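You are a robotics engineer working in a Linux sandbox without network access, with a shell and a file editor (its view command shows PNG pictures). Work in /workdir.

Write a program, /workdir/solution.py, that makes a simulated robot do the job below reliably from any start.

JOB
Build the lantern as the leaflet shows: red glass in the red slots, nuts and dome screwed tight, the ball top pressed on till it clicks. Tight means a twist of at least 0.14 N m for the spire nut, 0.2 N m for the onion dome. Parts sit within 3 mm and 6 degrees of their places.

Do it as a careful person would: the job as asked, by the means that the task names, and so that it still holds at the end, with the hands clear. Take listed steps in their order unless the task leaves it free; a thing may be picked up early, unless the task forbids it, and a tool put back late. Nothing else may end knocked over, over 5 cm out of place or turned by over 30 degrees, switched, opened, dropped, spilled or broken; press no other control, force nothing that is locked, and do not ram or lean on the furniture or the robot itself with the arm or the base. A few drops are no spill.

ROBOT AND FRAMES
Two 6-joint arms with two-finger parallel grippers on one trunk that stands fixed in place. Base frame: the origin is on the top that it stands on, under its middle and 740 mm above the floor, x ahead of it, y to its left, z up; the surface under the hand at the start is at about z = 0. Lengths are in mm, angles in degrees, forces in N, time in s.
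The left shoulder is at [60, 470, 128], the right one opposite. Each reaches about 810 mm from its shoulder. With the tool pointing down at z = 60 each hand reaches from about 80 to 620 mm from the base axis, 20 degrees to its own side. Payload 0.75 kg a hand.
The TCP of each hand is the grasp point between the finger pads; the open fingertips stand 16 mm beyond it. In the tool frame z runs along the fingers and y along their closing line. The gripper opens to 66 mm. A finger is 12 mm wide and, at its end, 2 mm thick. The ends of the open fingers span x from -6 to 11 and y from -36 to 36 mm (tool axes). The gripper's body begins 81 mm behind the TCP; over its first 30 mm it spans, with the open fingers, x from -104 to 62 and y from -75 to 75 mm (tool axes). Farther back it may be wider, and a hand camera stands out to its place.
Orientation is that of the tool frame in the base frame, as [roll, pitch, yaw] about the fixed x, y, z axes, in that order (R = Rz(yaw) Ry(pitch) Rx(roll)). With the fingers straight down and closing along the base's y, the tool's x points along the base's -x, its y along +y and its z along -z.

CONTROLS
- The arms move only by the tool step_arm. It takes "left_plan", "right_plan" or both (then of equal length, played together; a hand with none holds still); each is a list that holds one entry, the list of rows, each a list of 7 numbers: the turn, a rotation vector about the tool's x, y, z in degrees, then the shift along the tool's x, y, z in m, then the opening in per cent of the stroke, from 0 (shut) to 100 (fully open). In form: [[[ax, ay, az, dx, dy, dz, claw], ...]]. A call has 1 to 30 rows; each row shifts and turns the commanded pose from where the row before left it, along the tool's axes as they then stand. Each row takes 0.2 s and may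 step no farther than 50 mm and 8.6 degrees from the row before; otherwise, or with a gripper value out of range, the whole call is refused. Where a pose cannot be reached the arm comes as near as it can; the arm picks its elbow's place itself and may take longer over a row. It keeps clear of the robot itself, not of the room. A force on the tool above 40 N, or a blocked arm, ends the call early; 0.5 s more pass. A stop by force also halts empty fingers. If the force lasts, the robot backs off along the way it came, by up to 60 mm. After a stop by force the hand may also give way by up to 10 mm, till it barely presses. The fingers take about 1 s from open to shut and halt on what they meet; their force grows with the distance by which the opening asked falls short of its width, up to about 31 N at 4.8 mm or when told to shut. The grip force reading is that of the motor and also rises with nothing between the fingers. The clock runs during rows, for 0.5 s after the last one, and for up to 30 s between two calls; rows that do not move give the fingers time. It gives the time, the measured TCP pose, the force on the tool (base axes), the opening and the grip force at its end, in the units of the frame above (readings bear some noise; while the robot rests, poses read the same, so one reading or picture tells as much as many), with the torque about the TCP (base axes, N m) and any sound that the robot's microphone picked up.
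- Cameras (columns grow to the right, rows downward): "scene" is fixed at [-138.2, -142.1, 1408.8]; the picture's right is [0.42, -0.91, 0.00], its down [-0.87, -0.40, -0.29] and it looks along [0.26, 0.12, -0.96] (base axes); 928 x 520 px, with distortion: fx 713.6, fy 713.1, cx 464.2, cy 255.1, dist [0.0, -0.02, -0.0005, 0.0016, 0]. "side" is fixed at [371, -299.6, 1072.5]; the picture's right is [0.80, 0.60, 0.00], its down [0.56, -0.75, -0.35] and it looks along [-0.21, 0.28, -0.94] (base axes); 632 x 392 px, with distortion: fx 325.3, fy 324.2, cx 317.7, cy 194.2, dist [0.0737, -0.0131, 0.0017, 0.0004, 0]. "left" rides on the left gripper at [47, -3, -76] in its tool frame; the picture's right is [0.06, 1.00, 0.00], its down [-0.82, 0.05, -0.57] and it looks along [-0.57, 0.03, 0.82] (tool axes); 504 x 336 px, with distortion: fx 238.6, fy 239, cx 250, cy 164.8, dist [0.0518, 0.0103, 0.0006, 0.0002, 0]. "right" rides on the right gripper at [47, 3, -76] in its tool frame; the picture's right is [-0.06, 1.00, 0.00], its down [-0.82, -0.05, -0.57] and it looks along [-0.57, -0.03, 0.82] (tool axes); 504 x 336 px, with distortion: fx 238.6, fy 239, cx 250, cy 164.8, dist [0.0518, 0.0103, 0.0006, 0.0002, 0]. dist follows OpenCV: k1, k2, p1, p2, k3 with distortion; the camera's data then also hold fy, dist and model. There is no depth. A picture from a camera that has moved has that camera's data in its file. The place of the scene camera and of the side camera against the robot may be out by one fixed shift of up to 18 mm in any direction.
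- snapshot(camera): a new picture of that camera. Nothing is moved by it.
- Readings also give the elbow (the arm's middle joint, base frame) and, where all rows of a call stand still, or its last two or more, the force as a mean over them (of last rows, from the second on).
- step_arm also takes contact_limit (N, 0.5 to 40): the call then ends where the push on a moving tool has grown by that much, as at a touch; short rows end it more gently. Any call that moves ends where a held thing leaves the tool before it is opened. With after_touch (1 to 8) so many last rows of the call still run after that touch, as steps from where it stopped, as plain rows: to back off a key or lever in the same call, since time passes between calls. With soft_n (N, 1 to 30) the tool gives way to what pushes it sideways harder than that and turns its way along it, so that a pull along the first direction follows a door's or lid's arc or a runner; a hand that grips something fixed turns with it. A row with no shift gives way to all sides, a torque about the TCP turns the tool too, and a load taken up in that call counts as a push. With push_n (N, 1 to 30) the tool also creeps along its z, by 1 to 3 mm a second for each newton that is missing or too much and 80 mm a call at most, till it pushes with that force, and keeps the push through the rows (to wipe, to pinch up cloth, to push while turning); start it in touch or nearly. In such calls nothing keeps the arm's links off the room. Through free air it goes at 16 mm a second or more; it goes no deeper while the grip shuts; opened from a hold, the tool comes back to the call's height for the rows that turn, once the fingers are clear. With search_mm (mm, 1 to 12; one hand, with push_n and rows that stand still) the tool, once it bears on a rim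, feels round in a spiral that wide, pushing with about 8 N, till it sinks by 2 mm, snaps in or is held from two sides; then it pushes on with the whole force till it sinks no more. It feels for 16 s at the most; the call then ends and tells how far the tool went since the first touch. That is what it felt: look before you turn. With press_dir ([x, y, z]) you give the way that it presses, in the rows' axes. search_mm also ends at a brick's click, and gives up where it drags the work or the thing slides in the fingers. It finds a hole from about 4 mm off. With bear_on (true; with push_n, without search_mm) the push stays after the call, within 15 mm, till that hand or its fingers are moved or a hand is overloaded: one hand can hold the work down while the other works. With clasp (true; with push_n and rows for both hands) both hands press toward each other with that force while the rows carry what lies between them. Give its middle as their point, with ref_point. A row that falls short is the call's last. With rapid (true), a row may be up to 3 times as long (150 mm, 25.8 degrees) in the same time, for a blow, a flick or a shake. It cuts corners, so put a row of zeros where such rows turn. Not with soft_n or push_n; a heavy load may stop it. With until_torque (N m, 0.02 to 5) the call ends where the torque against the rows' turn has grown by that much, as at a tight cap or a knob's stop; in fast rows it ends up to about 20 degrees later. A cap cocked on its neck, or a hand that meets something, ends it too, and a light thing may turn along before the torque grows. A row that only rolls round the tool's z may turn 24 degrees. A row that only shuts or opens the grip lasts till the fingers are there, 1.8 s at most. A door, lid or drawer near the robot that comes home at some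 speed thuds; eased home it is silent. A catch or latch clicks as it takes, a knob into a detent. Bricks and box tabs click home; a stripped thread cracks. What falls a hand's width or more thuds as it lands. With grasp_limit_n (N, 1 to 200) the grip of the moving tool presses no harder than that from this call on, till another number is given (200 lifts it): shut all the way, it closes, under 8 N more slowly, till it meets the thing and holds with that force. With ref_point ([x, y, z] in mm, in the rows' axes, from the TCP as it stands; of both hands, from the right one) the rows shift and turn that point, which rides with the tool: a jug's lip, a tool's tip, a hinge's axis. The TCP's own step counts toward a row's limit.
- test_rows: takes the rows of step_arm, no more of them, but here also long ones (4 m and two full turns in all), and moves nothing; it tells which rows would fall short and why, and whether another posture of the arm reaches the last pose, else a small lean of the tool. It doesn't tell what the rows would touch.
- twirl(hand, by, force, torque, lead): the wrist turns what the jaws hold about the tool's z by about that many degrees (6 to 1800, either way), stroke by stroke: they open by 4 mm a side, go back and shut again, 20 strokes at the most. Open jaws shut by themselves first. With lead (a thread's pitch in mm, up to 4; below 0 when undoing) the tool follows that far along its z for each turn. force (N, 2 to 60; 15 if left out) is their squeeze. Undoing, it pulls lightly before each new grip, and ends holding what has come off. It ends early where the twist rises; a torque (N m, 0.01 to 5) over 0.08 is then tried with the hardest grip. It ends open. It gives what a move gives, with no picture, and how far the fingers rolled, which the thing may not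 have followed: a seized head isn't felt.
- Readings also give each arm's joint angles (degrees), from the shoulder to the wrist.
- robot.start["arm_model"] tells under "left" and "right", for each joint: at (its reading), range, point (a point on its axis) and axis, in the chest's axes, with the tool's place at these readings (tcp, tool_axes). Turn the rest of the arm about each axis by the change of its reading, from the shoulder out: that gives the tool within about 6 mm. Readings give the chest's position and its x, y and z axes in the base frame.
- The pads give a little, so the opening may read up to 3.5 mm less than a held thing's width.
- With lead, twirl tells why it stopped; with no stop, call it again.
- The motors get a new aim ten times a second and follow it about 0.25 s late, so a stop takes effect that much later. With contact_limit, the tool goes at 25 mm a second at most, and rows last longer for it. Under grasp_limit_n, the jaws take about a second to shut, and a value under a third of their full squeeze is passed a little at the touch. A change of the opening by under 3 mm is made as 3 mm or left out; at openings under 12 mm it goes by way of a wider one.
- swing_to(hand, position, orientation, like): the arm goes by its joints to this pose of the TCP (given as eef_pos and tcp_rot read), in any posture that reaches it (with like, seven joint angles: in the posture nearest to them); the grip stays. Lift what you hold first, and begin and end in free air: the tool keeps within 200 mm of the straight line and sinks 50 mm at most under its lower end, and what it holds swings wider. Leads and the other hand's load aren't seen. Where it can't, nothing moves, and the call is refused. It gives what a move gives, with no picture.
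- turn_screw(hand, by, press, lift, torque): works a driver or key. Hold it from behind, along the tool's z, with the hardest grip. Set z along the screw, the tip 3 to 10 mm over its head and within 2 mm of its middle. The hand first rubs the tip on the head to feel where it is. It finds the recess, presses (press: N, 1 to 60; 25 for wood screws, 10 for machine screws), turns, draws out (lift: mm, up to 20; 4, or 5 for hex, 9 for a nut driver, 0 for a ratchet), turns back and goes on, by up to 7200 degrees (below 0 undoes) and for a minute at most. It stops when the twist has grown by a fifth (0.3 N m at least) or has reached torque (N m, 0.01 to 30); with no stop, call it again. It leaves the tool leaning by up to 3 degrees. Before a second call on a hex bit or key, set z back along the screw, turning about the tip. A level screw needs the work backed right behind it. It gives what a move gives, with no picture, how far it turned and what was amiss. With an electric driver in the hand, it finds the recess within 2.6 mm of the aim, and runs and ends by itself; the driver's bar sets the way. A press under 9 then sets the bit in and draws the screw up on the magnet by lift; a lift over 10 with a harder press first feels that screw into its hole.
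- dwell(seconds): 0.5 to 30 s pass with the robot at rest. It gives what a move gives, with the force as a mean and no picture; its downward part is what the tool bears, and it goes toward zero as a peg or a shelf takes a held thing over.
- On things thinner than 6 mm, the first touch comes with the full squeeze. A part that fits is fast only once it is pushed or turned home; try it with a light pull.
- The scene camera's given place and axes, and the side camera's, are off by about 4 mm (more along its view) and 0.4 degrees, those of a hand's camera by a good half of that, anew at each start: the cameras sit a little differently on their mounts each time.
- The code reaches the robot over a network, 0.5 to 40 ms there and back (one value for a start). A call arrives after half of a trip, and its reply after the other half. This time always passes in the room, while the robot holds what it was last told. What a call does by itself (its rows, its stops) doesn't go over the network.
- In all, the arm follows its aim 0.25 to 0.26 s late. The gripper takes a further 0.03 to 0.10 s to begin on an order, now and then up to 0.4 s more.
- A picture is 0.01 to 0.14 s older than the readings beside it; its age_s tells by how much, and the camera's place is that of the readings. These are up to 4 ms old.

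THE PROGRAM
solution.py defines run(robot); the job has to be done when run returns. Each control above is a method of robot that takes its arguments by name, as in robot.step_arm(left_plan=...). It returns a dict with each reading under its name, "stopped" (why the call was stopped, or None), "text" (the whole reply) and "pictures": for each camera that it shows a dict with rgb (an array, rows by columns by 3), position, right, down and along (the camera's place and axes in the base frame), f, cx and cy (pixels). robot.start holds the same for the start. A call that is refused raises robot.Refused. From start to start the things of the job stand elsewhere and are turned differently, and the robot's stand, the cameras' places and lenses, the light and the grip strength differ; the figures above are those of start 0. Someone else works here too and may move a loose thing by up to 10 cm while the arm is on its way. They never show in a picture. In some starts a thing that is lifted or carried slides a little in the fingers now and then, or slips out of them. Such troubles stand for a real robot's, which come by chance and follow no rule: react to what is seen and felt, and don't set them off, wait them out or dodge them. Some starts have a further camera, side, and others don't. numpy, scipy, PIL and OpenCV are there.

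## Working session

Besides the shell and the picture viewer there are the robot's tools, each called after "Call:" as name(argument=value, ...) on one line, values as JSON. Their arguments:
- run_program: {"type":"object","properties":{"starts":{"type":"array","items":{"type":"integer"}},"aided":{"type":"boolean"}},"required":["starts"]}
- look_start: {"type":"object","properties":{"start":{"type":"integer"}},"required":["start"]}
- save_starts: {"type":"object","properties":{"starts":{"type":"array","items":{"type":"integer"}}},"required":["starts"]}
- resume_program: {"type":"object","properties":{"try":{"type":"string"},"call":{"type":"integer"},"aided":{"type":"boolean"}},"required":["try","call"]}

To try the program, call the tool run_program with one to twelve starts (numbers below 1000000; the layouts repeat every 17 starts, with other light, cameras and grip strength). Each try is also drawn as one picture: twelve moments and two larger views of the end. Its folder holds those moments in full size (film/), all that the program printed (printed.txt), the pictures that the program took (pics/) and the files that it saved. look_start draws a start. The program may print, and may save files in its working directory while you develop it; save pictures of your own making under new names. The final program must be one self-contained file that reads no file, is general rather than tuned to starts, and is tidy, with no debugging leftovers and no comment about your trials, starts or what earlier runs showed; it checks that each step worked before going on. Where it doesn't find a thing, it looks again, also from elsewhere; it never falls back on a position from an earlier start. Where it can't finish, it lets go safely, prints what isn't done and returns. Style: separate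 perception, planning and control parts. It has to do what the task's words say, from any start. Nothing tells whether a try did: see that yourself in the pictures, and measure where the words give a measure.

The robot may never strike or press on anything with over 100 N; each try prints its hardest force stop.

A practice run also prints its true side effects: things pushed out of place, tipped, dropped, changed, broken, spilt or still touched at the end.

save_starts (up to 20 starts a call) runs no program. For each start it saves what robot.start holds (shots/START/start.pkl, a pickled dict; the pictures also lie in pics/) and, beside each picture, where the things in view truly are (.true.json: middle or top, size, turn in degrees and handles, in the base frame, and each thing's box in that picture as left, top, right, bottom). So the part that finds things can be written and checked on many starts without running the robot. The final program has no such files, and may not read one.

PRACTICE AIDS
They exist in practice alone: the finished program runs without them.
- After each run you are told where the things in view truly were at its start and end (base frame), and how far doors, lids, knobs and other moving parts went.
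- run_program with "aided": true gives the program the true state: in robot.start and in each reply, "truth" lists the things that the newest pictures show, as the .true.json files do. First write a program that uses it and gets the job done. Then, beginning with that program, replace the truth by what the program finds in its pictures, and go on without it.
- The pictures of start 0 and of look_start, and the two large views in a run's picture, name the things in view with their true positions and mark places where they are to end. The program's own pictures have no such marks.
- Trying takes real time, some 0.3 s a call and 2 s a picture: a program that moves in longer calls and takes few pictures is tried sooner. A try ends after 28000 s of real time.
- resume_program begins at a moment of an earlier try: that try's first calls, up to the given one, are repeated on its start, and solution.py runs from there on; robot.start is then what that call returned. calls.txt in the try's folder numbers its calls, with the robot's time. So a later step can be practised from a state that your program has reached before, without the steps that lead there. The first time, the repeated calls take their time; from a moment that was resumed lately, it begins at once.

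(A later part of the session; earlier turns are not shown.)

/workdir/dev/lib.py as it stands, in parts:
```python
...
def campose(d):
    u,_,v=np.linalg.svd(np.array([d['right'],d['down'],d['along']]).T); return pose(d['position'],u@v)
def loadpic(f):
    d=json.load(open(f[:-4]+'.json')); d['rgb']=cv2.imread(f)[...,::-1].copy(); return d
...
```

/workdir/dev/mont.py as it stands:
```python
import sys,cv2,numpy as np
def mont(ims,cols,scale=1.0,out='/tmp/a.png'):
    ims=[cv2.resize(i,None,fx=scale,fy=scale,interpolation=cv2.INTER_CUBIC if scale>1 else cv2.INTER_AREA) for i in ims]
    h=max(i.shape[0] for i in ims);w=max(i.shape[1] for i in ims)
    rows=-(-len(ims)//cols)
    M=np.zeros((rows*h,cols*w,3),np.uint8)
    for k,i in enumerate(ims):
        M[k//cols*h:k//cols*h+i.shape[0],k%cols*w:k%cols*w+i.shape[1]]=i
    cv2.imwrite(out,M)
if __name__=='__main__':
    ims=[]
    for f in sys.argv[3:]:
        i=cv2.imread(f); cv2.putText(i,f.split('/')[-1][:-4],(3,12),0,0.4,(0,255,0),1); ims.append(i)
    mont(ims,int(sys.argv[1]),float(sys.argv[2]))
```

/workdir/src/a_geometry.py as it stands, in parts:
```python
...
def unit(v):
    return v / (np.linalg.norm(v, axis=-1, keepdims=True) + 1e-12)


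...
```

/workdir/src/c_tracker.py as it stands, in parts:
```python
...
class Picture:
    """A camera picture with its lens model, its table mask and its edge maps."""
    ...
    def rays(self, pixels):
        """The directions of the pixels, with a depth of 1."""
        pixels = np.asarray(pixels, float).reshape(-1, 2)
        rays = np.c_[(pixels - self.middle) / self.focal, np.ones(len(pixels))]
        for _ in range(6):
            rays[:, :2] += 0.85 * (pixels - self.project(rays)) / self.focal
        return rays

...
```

Call:
run_program(starts=[0,2], aided=true)

```text
start 0: the program ran to its end; ended at 235 s after 164 calls; force stops 0; side effects: none; picture: runs/005_start0/film.png
truly, at the start (base frame, mm): lantern base middle [316.0, 15.0, 63.0], turned 88.0 degrees; candle socket middle [166.0, 47.0, 14.0], turned 5.0 degrees; short candle middle [419.0, -112.0, 29.0], turned 112.0 degrees; lantern column middle [184.0, 370.0, 60.0], turned -110.0 degrees; pierced brass panel middle [288.0, 449.0, 59.0], turned -29.0 degrees; lantern column middle [167.0, 323.0, 60.0], turned -110.0 degrees; red glass panel middle [292.0, 299.0, 59.0], turned -29.0 degrees; lantern column middle [150.0, 276.0, 60.0], turned -110.0 degrees; pierced brass panel middle [290.0, 399.0, 59.0], turned -29.0 degrees; lantern column middle [133.0, 229.0, 60.0], turned -110.0 degrees; red glass panel middle [293.0, 249.0, 59.0], turned -29.0 degrees; lantern column middle [116.0, 182.0, 60.0], turned -110.0 degrees; pierced brass panel middle [291.0, 349.0, 59.0], turned -29.0 degrees; lantern column middle [99.0, 135.0, 60.0], turned -110.0 degrees; red glass panel middle [294.0, 199.0, 59.0], turned -29.0 degrees; lantern roof middle [272.0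, -191.0, 14.0], turned -112.0 degrees
truly, at the end (base frame, mm): lantern base middle [316.0, 15.0, 63.0], turned 88.0 degrees; candle socket middle [166.0, 47.0, 14.0], turned 5.0 degrees; short candle middle [419.0, -112.0, 29.0], turned 112.0 degrees; lantern column middle [184.0, 370.0, 60.0], turned -110.0 degrees; pierced brass panel middle [288.0, 449.0, 59.0], turned -29.0 degrees; lantern column middle [167.0, 323.0, 60.0], turned -110.0 degrees; red glass panel middle [292.0, 299.0, 59.0], turned -29.0 degrees; lantern column middle [150.0, 276.0, 60.0], turned -110.0 degrees; pierced brass panel middle [290.0, 399.0, 59.0], turned -29.0 degrees; lantern column middle [133.0, 229.0, 60.0], turned -110.0 degrees; red glass panel middle [293.0, 249.0, 59.0], turned -29.0 degrees; lantern column middle [116.0, 182.0, 60.0], turned -110.0 degrees; pierced brass panel middle [291.0, 349.0, 59.0], turned -29.0 degrees; lantern column middle [99.0, 135.0, 60.0], turned -110.0 degrees; red glass panel middle [294.0, 199.0, 59.0], turned -29.0 degrees; lantern roof middle [272.0, -191.0, 14.0], turned -112.0 degrees
 ]
v 12 [ 0.07  0.64  0.11 -0.07  0.13  0.17] [-0.54 -0.02 -7.6 ]
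s [ 0.1   0.69  0.19 -0.16  0.14  0.27] [-0.74 -0.22 -8.6 ]
s [ 0.07  0.66 -0.06 -0.11  0.2   0.18] [-0.34  0.28 -6.7 ]
s [ 0.08  0.63  0.09 -0.14  0.29  0.24] [-0.64 -0.52 -7.6 ]
s [ 0.09  0.57  0.18 -0.15  0.26  0.25] [-0.84 -0.72 -7.6 ]
s [ 0.06  0.57  0.14 -0.06  0.18  0.16] [-0.64 -0.42 -7.1 ]
s [ 0.03  0.52  0.45 -0.01  0.01  0.13] [-0.84 -1.02 -8.5 ]
s [ 0.02  0.52  0.3  -0.    0.16  0.11] [-0.74 -1.02 -7.7 ]
s [ 0.04  0.5   0.07 -0.05  0.31  0.14] [-0.64 -0.72 -6.2 ]
POSE left 450 [-65.    29.44  63.4   -0.    87.16  20.  ] t 178.5 err [ 0.26  0.3   0.71 -0.03  0.38 -0.05]
small swing t 179.3 err [ 0.17  0.46  0.75 -0.1  -0.   -0.13]
1 1 [-0.23  2.23  0.3  -0.28 -0.62 -0.32] | [-0.22  2.1   0.43 -0.15 -0.57 -0.33]
1 -1 [ 0.1   0.09  0.66  0.35  0.51 -0.02] | [ 0.03  0.16  0.58  0.32  0.41 -0.09]
1 1 [-0.02  2.61 -0.37 -0.27 -0.33 -0.02] | [ 0.03  2.42 -0.18 -0.23 -0.25  0.03]
1 -1 [0.14 0.11 0.87 0.48 0.34 0.11] | [0.08 0.14 0.83 0.45 0.25 0.05]
3 1 [-0.03  2.22  0.2  -0.36 -0.49  0.08] | [-0.02  2.23  0.16 -0.16 -0.21  0.18]
3 -1 [0.11 0.38 0.5  0.24 0.64 0.29] | [0.09 0.39 0.4  0.2  0.63 0.27]
3 1 [-0.12  2.29 -0.05 -0.18 -0.37 -0.22] | [-0.09  2.13  0.19 -0.18 -0.45 -0.19]
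3 -1 [0.22 0.15 0.95 0.32 0.06 0.2 ] | [0.2  0.34 0.72 0.32 0.1  0.18]
8 1 [-0.23  2.18  0.57 -0.33 -0.73 -0.02] | [-0.27  1.99  0.85 -0.1  -0.78 -0.07]
8 -1 [0.08 0.34 0.78 0.49 0.19 0.36] | [0.09 0.35 0.72 0.45 0.14 0.36]
8 1 [-0.31  2.56 -0.12 -0.21 -0.35 -0.41] | [-0.27  2.49 -0.   -0.18 -0.3  -0.37]
8 -1 [0.12 0.11 0.97 0.36 0.17 0.2 ] | [0.11 0.11 0.94 0.32 0.11 0.19]
v 2 [-0.02  0.29 -0.22  0.29  0.15  0.07] [ 1.02 -0.16 -1.1 ]
v 2 [-0.06  0.3   0.16  0.36 -0.06  0.02] [ 0.62  0.44 -3.2 ]
v 5 [-0.06  0.34  0.04  0.36  0.02  0.02] [ 0.72  0.24 -2.9 ]
v 5 [-0.06  0.38  0.14  0.3   0.01  0.02] [ 0.42  0.44 -3.7 ]
v 12 [-0.07  0.46 -0.38  0.27  0.36  0.02] [ 0.62 -0.36 -1.6 ]
v 12 [-0.08  0.5  -0.17  0.3   0.2   0.  ] [ 0.52 -0.16 -3.  ]
s [-0.05  0.46  0.22  0.24 -0.01  0.03] [ 0.22  0.54 -4.7 ]
s [-0.13  0.45  0.13  0.33  0.04 -0.05] [ 0.02  0.34 -4.2 ]
s [-0.11  0.45  0.05  0.3   0.03 -0.03] [ 0.22  0.04 -3.8 ]
s [-0.09  0.37  0.01  0.27  0.05 -0.01] [ 0.22  0.04 -3.  ]
s [-0.09  0.31  0.39  0.24 -0.03 -0.01] [-0.38  1.14 -4.4 ]
s [-0.08  0.38  0.22  0.24  0.06 -0.  ] [-0.18  0.84 -4.1 ]
s [-0.09  0.23  0.16  0.23 -0.04 -0.02] [-0.08  0.34 -2.6 ]
s [-0.08  0.22  0.01  0.23  0.11 -0.01] [ 0.02  0.34 -1.8 ]

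start 2: the program ran to its end; ended at 238 s after 164 calls; force stops 0; side effects: none; picture: runs/005_start2/film.png
truly, at the start (base frame, mm): lantern base middle [266.0, -19.0, 63.0], turned -93.0 degrees; candle socket middle [398.0, -93.0, 14.0], turned 98.0 degrees; short candle middle [165.0, -350.0, 29.0], turned -128.0 degrees; lantern column middle [248.0, 364.0, 60.0], turned -80.0 degrees; pierced brass panel middle [377.0, 369.0, 59.0], turned -29.0 degrees; lantern column middle [257.0, 314.0, 60.0], turned -80.0 degrees; red glass panel middle [379.0, 219.0, 59.0], turned -29.0 degrees; lantern column middle [266.0, 265.0, 60.0], turned -80.0 degrees; pierced brass panel middle [377.0, 319.0, 59.0], turned -29.0 degrees; lantern column middle [275.0, 216.0, 60.0], turned -80.0 degrees; red glass panel middle [379.0, 169.0, 59.0], turned -29.0 degrees; lantern column middle [284.0, 167.0, 60.0], turned -80.0 degrees; pierced brass panel middle [378.0, 269.0, 59.0], turned -29.0 degrees; lantern column middle [293.0, 118.0, 60.0], turned -80.0 degrees; red glass panel middle [380.0, 119.0, 59.0], turned -29.0 degrees; lantern roof middle [301.0, -295.0, 14.0], turned -89.0 degrees
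truly, at the end (base frame, mm): lantern base middle [266.0, -19.0, 63.0], turned -93.0 degrees; candle socket middle [398.0, -93.0, 14.0], turned 98.0 degrees; short candle middle [165.0, -350.0, 29.0], turned -128.0 degrees; lantern column middle [248.0, 364.0, 60.0], turned -80.0 degrees; pierced brass panel middle [377.0, 369.0, 59.0], turned -29.0 degrees; lantern column middle [257.0, 314.0, 60.0], turned -80.0 degrees; red glass panel middle [379.0, 219.0, 59.0], turned -29.0 degrees; lantern column middle [266.0, 265.0, 60.0], turned -80.0 degrees; pierced brass panel middle [377.0, 319.0, 59.0], turned -29.0 degrees; lantern column middle [275.0, 216.0, 60.0], turned -80.0 degrees; red glass panel middle [379.0, 169.0, 59.0], turned -29.0 degrees; lantern column middle [284.0, 167.0, 60.0], turned -80.0 degrees; pierced brass panel middle [378.0, 269.0, 59.0], turned -29.0 degrees; lantern column middle [293.0, 118.0, 60.0], turned -80.0 degrees; red glass panel middle [380.0, 119.0, 59.0], turned -29.0 degrees; lantern roof middle [301.0, -295.0, 14.0], turned -89.0 degrees
.52 -12.2 ]
v 12 [ 0.05  0.65  0.66 -0.1  -0.12  0.32] [ -0.74  -1.12 -11.1 ]
s [ 0.07  0.65  0.77 -0.12 -0.23  0.34] [ -0.94  -1.12 -11.7 ]
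s [ 0.05  0.65  0.9  -0.11 -0.35  0.32] [ -0.84  -1.32 -12.3 ]
s [ 0.02  0.61  0.96 -0.05 -0.27  0.28] [ -0.94  -1.82 -12.4 ]
s [ 0.03  0.55  0.73 -0.08 -0.21  0.36] [ -0.74  -1.32 -10.4 ]
s [ 0.04  0.53  0.4  -0.05 -0.08  0.31] [-0.54 -0.62 -8.1 ]
s [ 0.07  0.55  0.43 -0.19 -0.1   0.42] [-0.54 -0.72 -8.5 ]
s [ 0.06  0.46  0.69 -0.14 -0.17  0.41] [-0.94 -1.42 -9.2 ]
s [ 0.02  0.44  0.51 -0.05 -0.1   0.3 ] [-0.64 -1.12 -7.9 ]
POSE left 450 [-65.    29.43  63.32  -0.    87.25  20.  ] t 180.2 err [ 0.15  0.05  1.07  0.09  0.02 -0.26]
small swing t 180.9 err [ 0.06  0.18  0.89  0.08 -0.26 -0.25]
1 1 [-0.03  2.23  0.18 -0.33 -0.38 -0.12] | [ 0.04  2.13  0.28 -0.29 -0.28 -0.05]
1 -1 [0.07 0.64 0.18 0.27 0.78 0.25] | [-0.1   0.74  0.02  0.29  0.62 -0.02]
1 1 [-0.35  2.58 -0.21 -0.15 -0.41 -0.46] | [-0.25  2.46 -0.08 -0.11 -0.32 -0.36]
1 -1 [0.34 0.11 1.11 0.02 0.27 0.43] | [ 0.09  0.11  1.14 -0.03 -0.17  0.19]
3 1 [ 0.05  2.4  -0.1  -0.13 -0.33  0.14] | [ 0.03  2.35 -0.02 -0.   -0.32  0.12]
3 -1 [0.21 0.21 0.92 0.17 0.2  0.29] | [0.21 0.25 0.85 0.14 0.14 0.3 ]
3 1 [-0.19  2.14  0.27 -0.21 -0.32 -0.39] | [-0.16  2.06  0.5  -0.21 -0.47 -0.36]
3 -1 [ 0.06  0.18  1.03  0.32 -0.04  0.24] | [ 0.05  0.2   0.99  0.29 -0.12  0.23]
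8 1 [-0.17  2.11  0.47 -0.05 -0.65 -0.17] | [-0.17  2.12  0.47 -0.02 -0.56 -0.28]
8 -1 [0.23 0.32 0.72 0.17 0.29 0.32] | [0.19 0.38 0.63 0.23 0.19 0.28]
8 1 [ 0.04  2.35 -0.02 -0.27 -0.42 -0.06] | [ 0.04  2.28  0.08 -0.27 -0.45 -0.05]
8 -1 [ 0.14  0.02  1.21  0.23 -0.03  0.22] | [ 0.15  0.01  1.19  0.19 -0.1   0.24]
v 2 [ 0.13  0.15 -0.1   0.23  0.3   0.22] [ 1.42  1.24 -0.6 ]
v 2 [0.1  0.13 0.3  0.27 0.   0.19] [ 1.12  1.64 -2.6 ]
v 5 [ 0.04  0.33 -0.29  0.2   0.2   0.14] [ 1.22 -0.16 -1.1 ]
v 5 [ 0.01  0.37 -0.06  0.21  0.25  0.1 ] [ 0.62  0.64 -2.6 ]
v 12 [0.04 0.4  0.1  0.21 0.06 0.13] [ 0.82  0.64 -3.7 ]
v 12 [0.06 0.38 0.23 0.15 0.08 0.15] [ 0.52  1.14 -4.2 ]
s [0.03 0.42 0.2  0.15 0.08 0.12] [ 0.42  0.94 -4.3 ]
s [0.04 0.37 0.08 0.15 0.24 0.13] [ 0.42  1.14 -3.3 ]
s [0.05 0.37 0.24 0.15 0.09 0.14] [ 0.42  1.24 -4.1 ]
s [0.02 0.29 0.26 0.21 0.02 0.1 ] [ 0.42  1.14 -3.6 ]
s [ 0.05  0.29 -0.03  0.14  0.12  0.13] [ 0.72  0.44 -2.1 ]
s [ 0.02  0.33 -0.06  0.17  0.2   0.11] [ 0.62  0.54 -2.3 ]
s [-0.01  0.24  0.06  0.17  0.17  0.08] [ 0.22  0.84 -2.2 ]
s [0.05 0.18 0.03 0.17 0.25 0.13] [ 0.52  1.24 -1.6 ]
```

```bash
cd /workdir; head -c 7000 runs/005_start0/printed.txt
```

```text
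t: 1.5
left_eef_pos: [364.1, 468.6, 226.6]
left_tcp_rot: [179.8, -1.1, 179.8]
left_force: [14.5, -1.3, 4.9]
left_wrist_torque: [0.1, -0.29, 0.04]
left_gripper_width: 66.0
left_grip_force: 0.1
left_joint angles: [0.4, -9.6, 0.0, 101.0, -0.2, 89.8, 0.2]
left_elbow: [69.0, 470.0, 434.1]
right_eef_pos: [351.5, -41.1, 212.4]
right_tcp_rot: [-179.1, -0.5, -179.9]
right_force: [-9.4, -14.0, -10.6]
right_wrist_torque: [0.28, -0.24, -0.04]
right_gripper_width: 66.0
right_grip_force: 0.1
right_joint angles: [55.8, 39.3, 0.0, 33.4, -0.1, 108.4, 55.7]
right_elbow: [193.0, -275.0, 322.9]
chest position: [0.2, -0.0, 128.2]
chest axes: [[1.0, 0.0001, 0.0], [-0.0001, 1.0, 0.0], [0.0, 0.0, 1.0]]
[-0.39  1.46 90.01  0.2  89.63 -0.19]
t: 3.6
left_eef_pos: [363.8, 469.1, 226.2]
left_tcp_rot: [179.9, -1.2, 179.9]
left_force: [13.2, -0.9, 3.6]
left_wrist_torque: [0.04, -0.22, 0.04]
left_gripper_width: 66.0
left_grip_force: 0.1
left_joint angles: [0.2, -9.7, 0.0, 101.2, -0.1, 89.8, 0.0]
left_elbow: [68.0, 469.8, 433.8]
right_eef_pos: [363.4, -469.1, 225.8]
right_tcp_rot: [-179.9, -1.9, 179.9]
right_force: [14.3, 1.4, 6.5]
right_wrist_torque: [0.05, 0.34, -0.07]
right_gripper_width: 66.0
right_grip_force: 0.1
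right_joint angles: [0.2, -9.3, 0.0, 100.9, -0.1, 90.4, 0.2]
right_elbow: [69.9, -469.9, 433.8]
chest position: [0.2, -0.0, 128.2]
chest axes: [[1.0, -0.0001, 0.0], [0.0001, 1.0, 0.0], [0.0, 0.0, 1.0]]
[ 0.23  1.86 89.76 -0.09 90.28  0.33]
POSE right 450 [65.   29.44 63.39  0.   87.16 20.  ] t 5.6 err [-0.15 -0.    1.08 -0.04 -0.   -0.25]
small swing t 6.3 err [ 0.03  0.17  0.82 -0.17 -0.29 -0.06]
1 1 [-0.38  2.94 -0.27 -0.09 -0.52 -0.59] | [-0.33  2.7   0.09 -0.05 -0.54 -0.54]
1 -1 [-0.04 -0.12  1.65  0.1  -0.39  0.15] | [-0.09 -0.    1.41  0.06 -0.36  0.1 ]
1 1 [-0.57  2.32  0.72 -0.19 -1.18 -0.66] | [-0.55  2.21  0.89 -0.16 -1.13 -0.65]
1 -1 [ 0.13 -0.03  1.26  0.19 -0.13  0.22] | [ 0.08  0.07  1.16  0.16 -0.23  0.07]
3 1 [-0.2   2.42  0.21 -0.3  -0.51 -0.29] | [-0.2   2.41  0.23 -0.27 -0.42 -0.29]
3 -1 [ 0.24 -0.01  1.04 -0.05  0.27  0.24] | [ 0.22  0.07  0.92 -0.05  0.31  0.22]
3 1 [-0.01  2.29  0.57 -0.35 -0.61 -0.1 ] | [ 0.04  2.27  0.57 -0.41 -0.45 -0.05]
3 -1 [0.06 0.27 0.78 0.2  0.37 0.05] | [ 0.05  0.29  0.72  0.16  0.31 -0.06]
8 1 [-0.01  2.23  0.39 -0.2  -0.53 -0.01] | [ 0.03  2.19  0.43 -0.25 -0.4   0.14]
8 -1 [0.23 0.07 0.85 0.1  0.21 0.52] | [0.21 0.18 0.75 0.1  0.2  0.5 ]
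8 1 [-0.09  2.74 -0.21 -0.23  0.1  -0.3 ] | [-0.09  2.38  0.25 -0.15 -0.13  0.  ]
8 -1 [0.14 0.15 0.8  0.14 0.28 0.33] | [0.15 0.2  0.66 0.1  0.27 0.34]
v 2 [0.09 0.23 0.33 0.09 0.26 0.29] [-1.78 -1.34 -3.5 ]
v 2 [0.11 0.23 0.47 0.06 0.02 0.31] [-1.68 -1.04 -4.3 ]
v 5 [ 0.11  0.29 -0.28  0.05  0.4   0.31] [-0.98  0.36 -0.8 ]
v 5 [ 0.11  0.32 -0.07  0.02  0.39  0.31] [-1.18 -0.34 -2.1 ]
v 12 [-0.02  0.36 -0.16  0.04  0.21  0.17] [ 0.12  0.16 -2.  ]
v 12 [-0.04  0.39 -0.16  0.08  0.28  0.16] [ 0.02 -0.04 -2.2 ]
s [ 0.01  0.46 -0.26  0.02  0.43  0.21] [-0.18 -0.04 -2.3 ]
s [-0.04  0.39  0.01  0.05  0.33  0.16] [-0.28 -0.84 -3.1 ]
s [-0.02  0.38 -0.09  0.02  0.34  0.18] [-0.18 -0.54 -2.5 ]
s [-0.02  0.32 -0.13  0.04  0.23  0.17] [ 0.02 -0.04 -1.8 ]
s [-0.03  0.34  0.09  0.08  0.08  0.16] [-0.18 -0.34 -3.1 ]
s [-0.02  0.29 -0.13  0.04  0.25  0.18] [-0.08 -0.14 -1.6 ]
s [-0.02  0.32 -0.17  0.04  0.26  0.17] [ 0.02 -0.04 -1.6 ]
s [-0.03  0.28 -0.32  0.04  0.45  0.17] [ 0.02 -0.14 -0.5 ]
POSE right 300 [ 65.     2.25 104.03   0.    73.72  20.  ] t 62.0 err [-0.05  1.92 -0.25  0.06  0.23  0.12]
small swing t 62.7 err [-0.06  1.76  0.6   0.07 -0.15  0.11]
1 1 [-0.58  1.85 -0.15 -0.04 -0.31 -0.57] | [-0.57  1.76 -0.11 -0.01 -0.16 -0.57]
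1 -1 [ 0.32 -0.03  0.69  0.17  0.34  0.37] | [0.35 0.22 0.48 0.03 0.25 0.34]
1 1 [-0.37  1.68  0.02 -0.2  -0.45 -0.31] | [-0.3   1.53  0.15 -0.1  -0.48 -0.18]
1 -1 [-0.42 -0.1   0.59  0.38  0.55 -0.43] | [-0.48 -0.05  0.51  0.35  0.48 -0.48]
3 1 [-0.05  1.88 -0.22 -0.03 -0.27 -0.14] | [-0.01  1.83 -0.14 -0.03 -0.29 -0.11]
3 -1 [ 0.12 -0.29  0.83 -0.07  0.45  0.33] | [ 0.11 -0.28  0.81 -0.1   0.36  0.34]
3 1 [-0.13  1.44  0.21 -0.24 -0.5  -0.26] | [-0.11  1.43  0.2   0.   -0.15 -0.22]
3 -1 [ 0.51 -0.    0.51 -0.19  0.42  0.76] | [ 0.47  0.02  0.48 -0.23  0.33  0.73]
8 1 [ 0.03  1.67  0.11 -0.43 -0.25 -0.25] | [-0.02  1.44  0.25 -0.1  -0.17 -0.3 ]
8 -1 [ 0.19 -0.17  0.89  0.26  0.26  0.22] | [ 0.16 -0.18  0.87  0.23  0.19  0.2 ]
8 1 [-0.12  1.53  0.03 -0.24 -0.42 -0.15] | [-0.13  1.53  0.01 -0.17 -0.21 -0.19]
8 -1 [ 0.12  0.06  0.48  0.06  0.5  -0.  ] | [ 0.12  0.04  0.47  0.03  0.45 -0.09]
v 2 [ 0.05  0.1  -0.32  0.07  0.41 -0.17] [-0.39  0.41  1.1 ]
v 2 [ 0.08  0.08 -0.16  0.11  0.36 -0.15] [-0.89 -0.09  0.4 ]
v 5 [ 0.13 -0.09 -0.25  0.07  0.52 -0.09] [-1.09 -0.19  1.7 ]
v 5 [ 0.09 -0.05 -0.35  0.07  0.58 -0.13] [-0.79  0.01  2.  ]
v 12 [ 0.05 -0.1  -0.02  0.07  0.3  -0.17] [-0.89 -0.69  0.6 ]
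v 12 [-0.03 -0.06 -0.28  0.07  0.52 -0.25] [-0.29 -0.39  1.7 ]
s [-0.04 -0.08 -0.37  0.07  0.64 -0.26] [-0.19 -0.39  2.3 ]
s [ 0.   -0.18 -0.26  0.04  0.53 -0.21] [-0.39 -0.49  2.2 ]
s [-0.04 -0.11 -0.23  0.04  0.43 -0.25] [-0.09 -0.39  1.7 ]
s [ 0.02  0.01 -0.33  0.04  0.42 -0.19] [-0.09  0.31  1.6 ]
s [-0.03 -0.05 -0.41  0.04  0.55 -0.24] [0.11 0.11 2.3 ]
s [-0.02 -0.01 -0.47  0.07  0.67 -0.24] [-0.09  0.11  2.4 ]
s [-0.02 -0.09 -0.31  0.04  0.49 -0.23] [-0.09 -0.09  2.  ]
s [-0.03 -0.24 -0.27  0.04  0.61 -0.24] [-0.29 -0.69  2.6 ]
POSE right 590 [65.   38.52 54.26  0.   57.22 20.  ] t 119.1 err [ 0.04  0.3   0.69  0.16  0.74 -0.18]
small swing t 119.8 err [ 0.02  0.43  0.59  0.18  0.27 -0.19]
1 1 [-0.24  2.74 -0.02 -0.12 -0.17 -0.52] | [-0.23  2.69  0.04 -0.01  0.1  -0.53]
1 -1 [0.   0.29 0.54 0.29 0.76 0.25] | [-0.02  0.49  0.22  0.26  0.79  0.22]
1 1 [-0.4   2.81 -0.   -0.03 -0.26 -0.72] | [-0.42  2.73  0.05  0.12  0.28 -0.82]
1 -1 [-0.1   0.4   0.25  0.18  0.57  0.14] | [-0.1   0.47  0.13  0.1   0.44  0.15]
3 1 [-0.23  2.61  0.34 -0.2  -0.27 -0.46] | [-0.21  2.51  0.57 -0.15 -0.39 -0.55]
3 -1 [ 0.2  -0.03  1.22  0.12  0.4   0.6 ] | [0.21 0.01 1.17 0.07 0.32 0.62]
3 1 [-0.19  2.98 -0.09 -0.3  -0.02 -0.06] | [-0.19  2.91  0.04 -0.25 -0.09 -0.18]
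3 -1 [ 0.18 -0.09  1.47  0.24  0.21  0.34] | [0.14 0.04 1.19 0.23 0.27 0.3 ]
8 1 [-0.04  2.6   0.46 -0.34 -0.47 -0.23] | [-0.05  2.6   0.42 -0.3  -0.33 -0.24]
8 -1 [ 0.07  0.1   0.96  0.21  0.2  -0.08] | [ 0.07  0.2   0.8   0.17  0.16 -0.08]
8 1 [-0.06  3.08 -0.32 -0.21  0.03  0.09] | [-0.02  3.07 -0.27 -0.19  0.09  0.14]
8 -1 [0.01 0.03 1.07 0.4  0.06 0.03] | [-0.01  0.07  0.99  0.41  0.1   0.01]
v 2 [-0.06  0.35 -0.21  0.3   0.52  0.02] [-0.44 -0.42 -3.  ]
v 2 [-0.05  0.35  0.1   0.11  0.4  -0.03] [-0.34 -1.22 -5.  ]
v 5 [-0.06  0.47 -0.05  0.09  0.22  0.02] [ 0.26 -0.22 -4.8 ]
v 5 [-0.05  0.47  0.2   0.12  0.17 -0.04] [-0.14 -0.82 -6.6 ]
v 12 [-0.04  0.71  0.18 -0.04  0.22  0.1 ] [ 0.16 -0.82 -8.9 ]
v 12 [ 0.07  0.64  0.11 -0.07  0.13  0.17] [-0.54 -0.02 -7.6 ]
s [ 0.1   0.69  0.19 -0.16  0.14  0.27] [-0.74 -0.22 -8.6 ]
s [ 0.07  0.66 -0.06 -0
```

```bash
cd /workdir/dev; ls ../runs/004_start0/pics | grep -E "scene|side"; python3 mont.py 2 1 $(ls ../runs/004_start*/pics/*_scene.png | grep -v 000_) $(ls ../runs/004_start*/pics/*_side.png | grep -v 000_)
```

```text
000_scene.json
000_scene.png
000_side.json
000_side.png
004_scene.json
004_scene.png
005_side.json
005_side.png
```

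View /tmp/a.png

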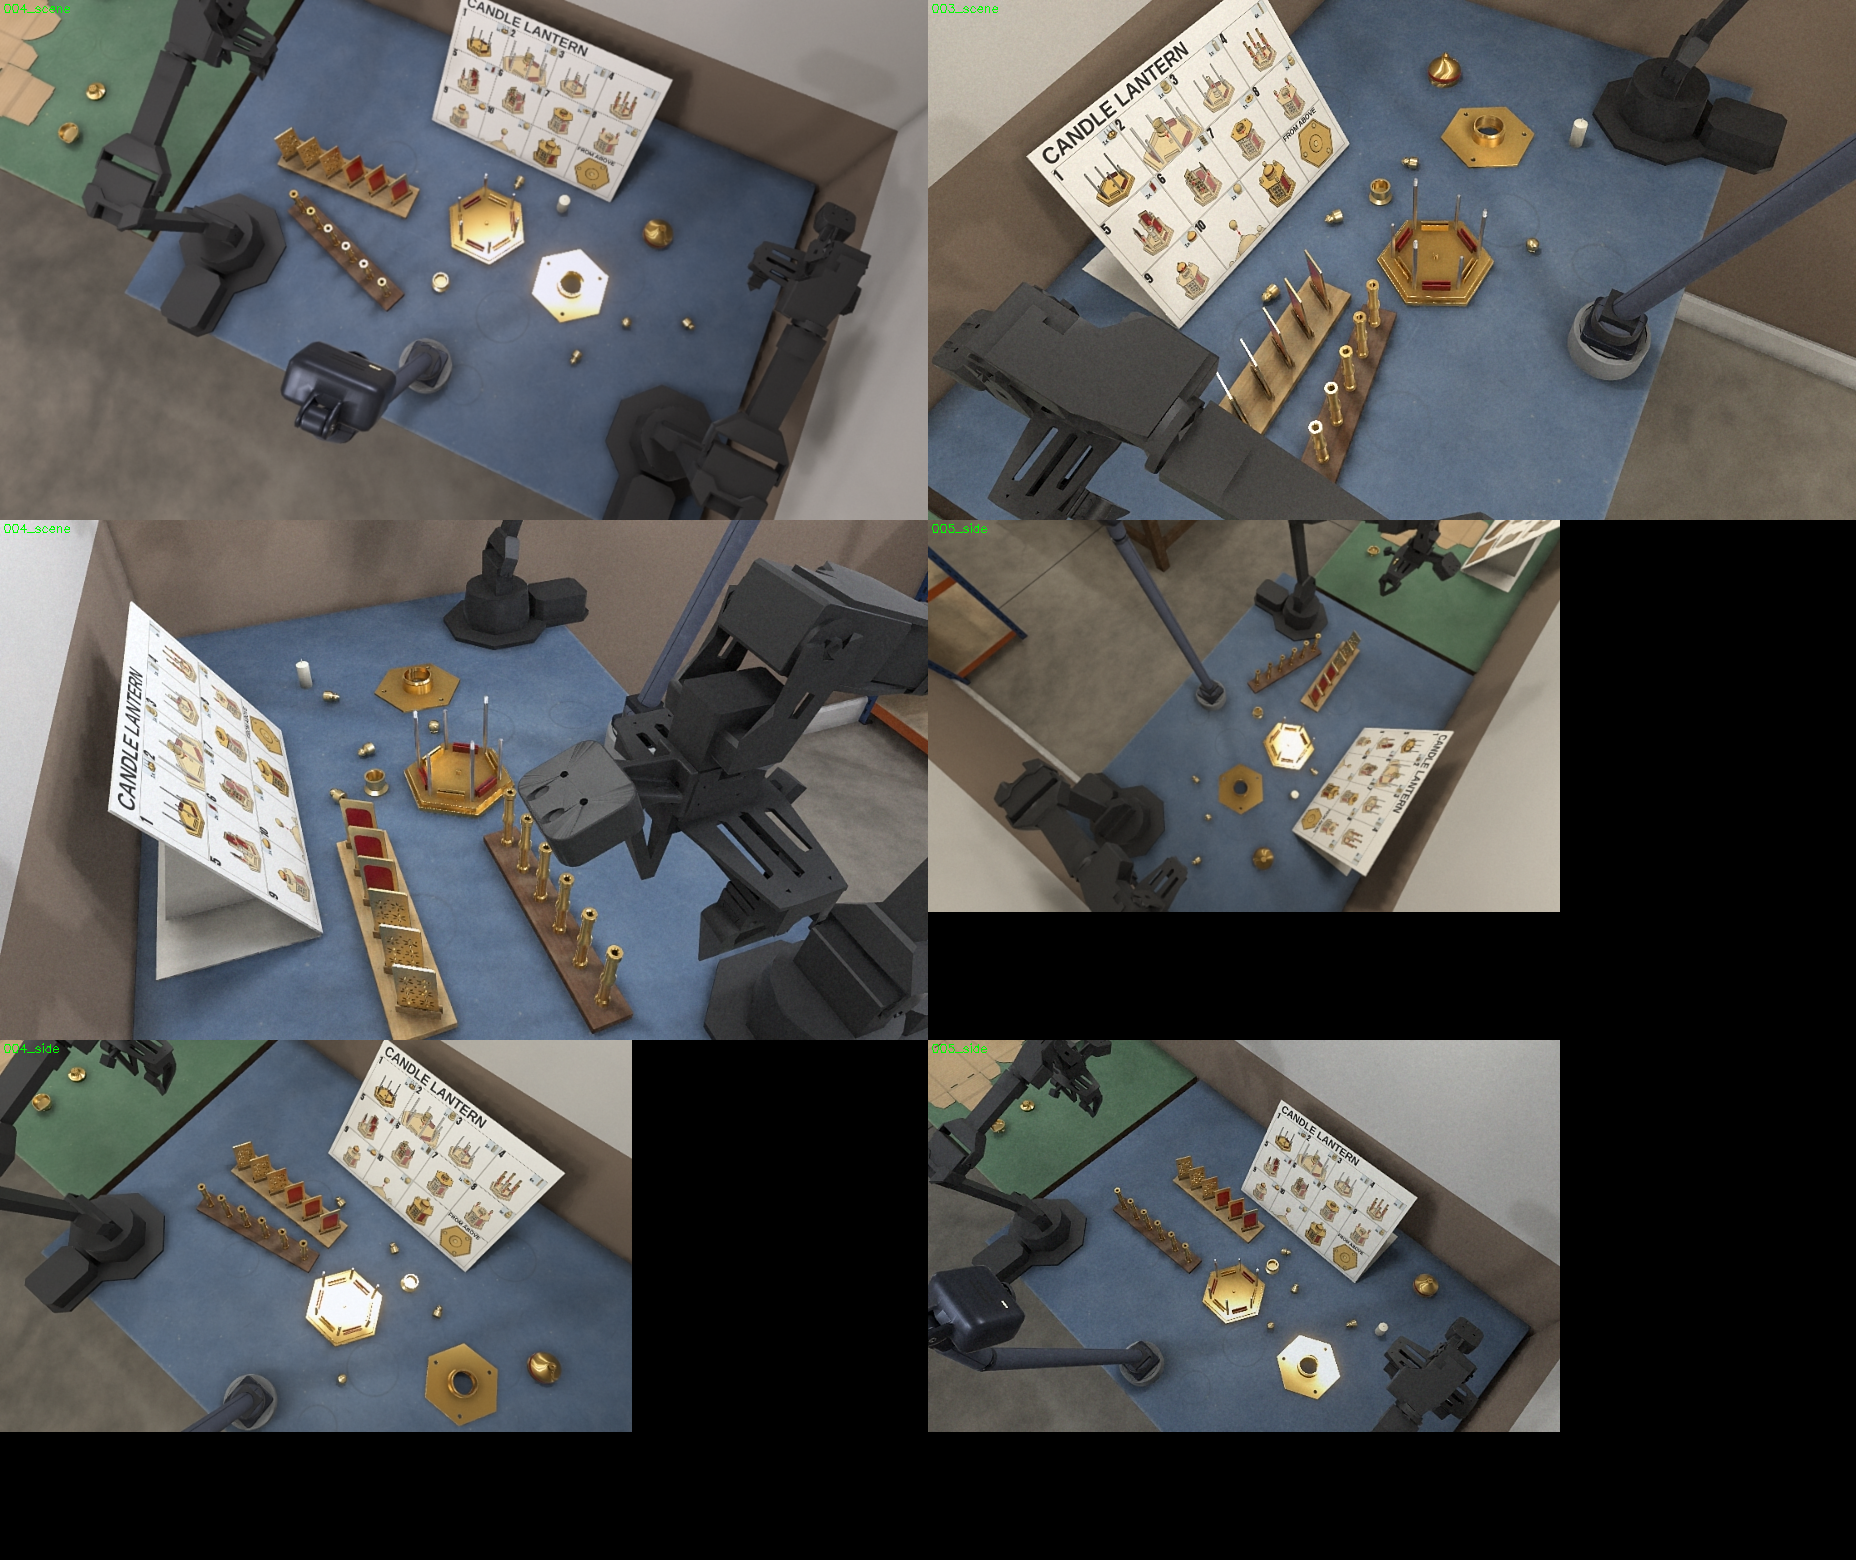

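```bash
cd /workdir/dev; export OMP_NUM_THREADS=1 OPENBLAS_NUM_THREADS=1; cat > t7.py <<'E'
from lib import *
def tri(obs):
    A=np.zeros((3,3));b=np.zeros(3)
    for d,px in obs:
        T=campose(d); r=unit(T[:3,:3]@Picture(d).rays([px])[0]); M=np.eye(3)-np.outer(r,r); A+=M; b+=M@T[:3,3]
    return np.linalg.solve(A,b)
for a,b,P,Q in (('004_start4/pics/004_scene','004_start4/pics/005_side',[(108,290),(131,81),(283,215),(322,413)],[(353,60),(489,157),(428,243),(313,155)]),
   ('004_start2/pics/003_scene','004_start2/pics/004_side',[(99,156),(421,148),(252,329)],[(387,-3),(466,231),(329,114)]),
   ('004_start0/pics/004_scene','004_start0/pics/005_side',[(672,79),(613,201),(432,120)],[(438,356),(364,312),(436,208)])):
    a=loadpic(f'../runs/{a}.png'); b=loadpic(f'../runs/{b}.png')
    X=np.array([tri([(a,p),(b,q)]) for p,q in zip(P,Q)]); print(X, np.linalg.norm(np.diff(X,axis=0),axis=1))
E
python3 t7.py
```

```text
[[ 679.26  182.05  273.5 ]
 [ 677.87 -235.31  276.23]
 [ 528.18 -238.26    8.62]
 [ 524.06  173.2     1.27]] [417.37 306.65 411.55]
[[ 681.8   235.76  268.01]
 [ 501.2  -171.6    -3.04]
 [ 527.82  246.78    7.93]] [521.56 419.37]
[[ 624.14 -200.89  271.7 ]
 [ 473.34 -201.3    18.83]
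 [ 482.71  219.76   19.09]] [294.42 421.17]
```

```bash
cd /workdir/dev; cat t6.py; python3 -c "
import pickle
st=pickle.load(open('/workdir/shots/0/start.pkl','rb'))
print(st['arm_model']['right']); print(st.keys())"
```

```text
from lib import *
W,V=pickle.load(open('/tmp/w0.pkl','rb'))
def lying(x,y,yaw,r,mid): return planar(x,y,yaw,r)@turn(1,90)@pose((0,0,-mid))
M={}
M['nut']=(lambda r,h,rn,zn,ra,za,rb,zb,zt: [Lathe([(0,0),(3.5,0),(r,0),(r,h),(rn,zn),(ra-1,za-2.5),(ra,za),(rb,zb),(.5,zt),(0,zt)])],dict(r=8,h=12,rn=3.7,zn=14.5,ra=6,za=19,rb=4.5,zb=22.5,zt=26.5),[lying(434,-10,168,8,6),lying(144,-257,167.5,8,6),lying(296.4,-430.5,-113,8,6)])
M['ball']=(lambda r,zc,rf,hf: [Lathe([(0,0),(rf,0),(rf,hf)]+[(r*np.cos(a*RAD),zc+r*np.sin(a*RAD)) for a in range(-45,91,15)])],dict(r=9,zc=12,rf=7,hf=3),[planar(246.2,-321.8)])
M['dome']=(lambda r0,h0,r1,z1,r2,z2,r3,r4,r5,rs,zs,rp,zp: [Lathe([(0,0),(r0,0),(r0,h0),(r1,z1),(r2,z2),(r3,z2+(zs-z2)*.25),(r4,z2+(zs-z2)*.5),(r5,z2+(zs-z2)*.75),(rs,zs),(rp,zs),(rp,zp),(0,zp)])],dict(r0=29.5,h0=9,r1=29.5,z1=14,r2=29.5,z2=21,r3=25,r4=17,r5=9.5,rs=6.5,zs=46,rp=2,zp=54),[planar(446,-312.5)])
M['socket']=(lambda rf,hf,r,hc,h,ri: [Lathe([(0,0),(rf,0),(rf,hf),(r,hc),(r,h),(ri,h),(ri,10)])],dict(rf=18,hf=2,r=15,hc=6,h=28,ri=12),[planar(166,47)])
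M['candle']=(lambda r,h: [Lathe([(0,0),(r,0),(r,h),(0,h)])],dict(r=11,h=50),[planar(419,-112)])
M['roof']=(lambda R,t,rc,zc,rt,h,ri,hc,hr: [hexagon(R,(0,t)),Lathe([(0,t),(rc,t),(rc,zc),(rt,h),(ri,h),(ri,0)])]+[Lathe([(hr+.01,t-.01),(hr+.01,t),(hr,t),(hr,0)],polar(hc,120*k)) for k in range(3)],dict(R=80,t=4,rc=25,zc=25,rt=23,h=28,ri=21,hc=62.2,hr=3.6),[planar(272,-191,-112+60)])
M['column']=(lambda rf,hf,r,rb,zb,wb,rc,hc,h,ri,rr: [Lathe([(0,0),(rf,0),(rf,hf),(r,hf+2),(r,zb-wb),(rb,zb),(r,zb+wb),(r,h-hc-2),(rc,h-hc),(rc,h),(ri,h),(rr,h-1.5),(rr,h-10)])],dict(rf=8,hf=4,r=6,rb=7.5,zb=48,wb=6,rc=8,hc=6,h=96,ri=4.8,rr=3.4),[planar(184-17*k,370-47*k,0,12) for k in range(6)])
COL=[(0,0),(8,0),(8,5.4),(6,7.4),(6,42.5),(8,49),(6,55.5),(6,86),(8,88),(8,96),(4.4,96),(3.1,94.5),(3.1,86)]
M['crack']=(lambda l,w,t: [box((-l,l),(-w,w),(0,t))]+[Lathe(COL,(50*k-125,0,12),.1) for k in range(6)],dict(l=150,w=27,t=12),[planar(141.3,252.5,70)])
M['prack']=(lambda l,w,t,sl,s0,s1,st: [box((-l,l),(-w,w),(0,t))]+[b.moved(planar(50*k-125,0,60,12)) for k in range(6) for b in [box((-22,22),(-1,1),(0,94),0)]+[box((-sl,sl),(q*s0,q*s1),(0,st)) for q in(-1,1)]],dict(l=152,w=36,t=12,sl=21,s0=2.4,s1=4,st=10),[planar(291.2,324,91.3)])
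M['panel']=(lambda w,t,h: [box((-w,w),(-t,t),(0,h))],dict(w=22,t=1,h=94),[planar(294-1.2*k,199+50*k,-29,12) for k in range(3)])
ims=[]
for name in sys.argv[1:]:
    mk,x,Ts=M[name]; W.things=W.things[:1]
    th=[W.add(name,mk(**x),T,[.5,2,2,4,1,.1] if name=='nut' else [1,1,.3,2.5,.2,1] if name=='panel' else [2,2,.3,.1,.1,2]) for T in Ts]
    for it in range(2):
        VS=[]
        for t in th:
            t.shape=Shape(mk(**x)); W.loosen(t,[.2,1,1,2,.5,0] if name=='nut' else [1,1,0,0,0,0])
            c=[]
            for k,v in V.items():
                T=W.relative(t,v.hand.camera,v); d=np.linalg.norm(carry(T,t.shape.centre))
                if d<(450 if 'rack' in name else 330) and v.picture.inside(v.picture.project(carry(T,t.shape.centre)[None]),15)[0] and len(Outline(v.picture,t.shape,T,W.in_view(v,[t])).local)>25: c.append((d,k))
            for d,k in sorted(c)[:max(3,9//len(th))]:
                f=W.fit(V[k],t)
                if f and f.match>.35: W.absorb(V[k],t,f); VS.append((t,V[k],d))
        VV=[[v.picture,W.relative(t,v.hand.camera,v),W.in_view(v,[t]),np.diag([.15,.15,.15,.1,.1,.1])**2] for t,v,d in VS]
        x=tune(lambda **k:Shape(mk(**k)),x,VV,{k:(1.0 if k[0] in 'zhw' else .6)/(1+it) for k in x},2)
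    print(name,[W.pose(t)[:3,3] for t in th],[W.pose(t)[2,:3] for t in th if name in('nut','panel')])
    for i in np.argsort([d for _,_,d in VS])[:3]:
        p,T,o,_=VV[i]; sh=Shape(mk(**x)); c=p.project(carry(T,sh.centre)[None])[0]; r=min(160,sh.radius*238/carry(T,sh.centre)[2]*.9)
        ims.append(cv2.resize(draw(p,[(sh,T)],max(2,int(190/r)),(c[0]-r,c[1]-r,c[0]+r,c[1]+r),o),(380,380)))
mont(ims,3 if len(ims)<10 else 6,1 if len(ims)<10 else .85,'/tmp/%s.png'%sys.argv[1])
{'at': [55.83, 39.29, 0.0, 32.65, -0.06, 108.77, 55.68], 'range': [[-175.0, 175.0], [-104.0, 70.0], [0.0, 0.0], [2.0, 178.0], [-175.0, 175.0], [-105.0, 126.0], [-175.0, 175.0]], 'point': [[60.0, -470.0, -48.0], [60.0, -470.0, 0.0], [60.0, -470.0, 0.0], [192.6, -274.7, 194.5], [299.4, -117.3, 256.5], [352.8, -38.7, 287.5], [352.1, -39.8, 182.8]], 'axis': [[0.0, 0.0, 1.0], [-0.8274, 0.5616, 0.0], [0.0, 0.0, 0.0], [-0.8274, 0.5616, 0.0], [0.5339, 0.7866, 0.31], [-0.8272, 0.5619, -0.0009], [-0.0062, -0.0108, -0.9999]], 'slides': [False, False, False, False, False, False, False], 'tcp': [351.6, -40.8, 87.8], 'tool_axes': [[-1.0, -0.0015, 0.0054], [-0.0016, 0.9999, -0.0108], [-0.0054, -0.0108, -0.9999]]}
dict_keys(['stopped', 'text', 't', 'left_eef_pos', 'left_tcp_rot', 'left_force', 'left_wrist_torque', 'left_gripper_width', 'left_grip_force', 'left_joint angles', 'left_elbow', 'right_eef_pos', 'right_tcp_rot', 'right_force', 'right_wrist_torque', 'right_gripper_width', 'right_grip_force', 'right_joint angles', 'right_elbow', 'chest position', 'chest axes', 'pictures', 'arm_model'])
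```

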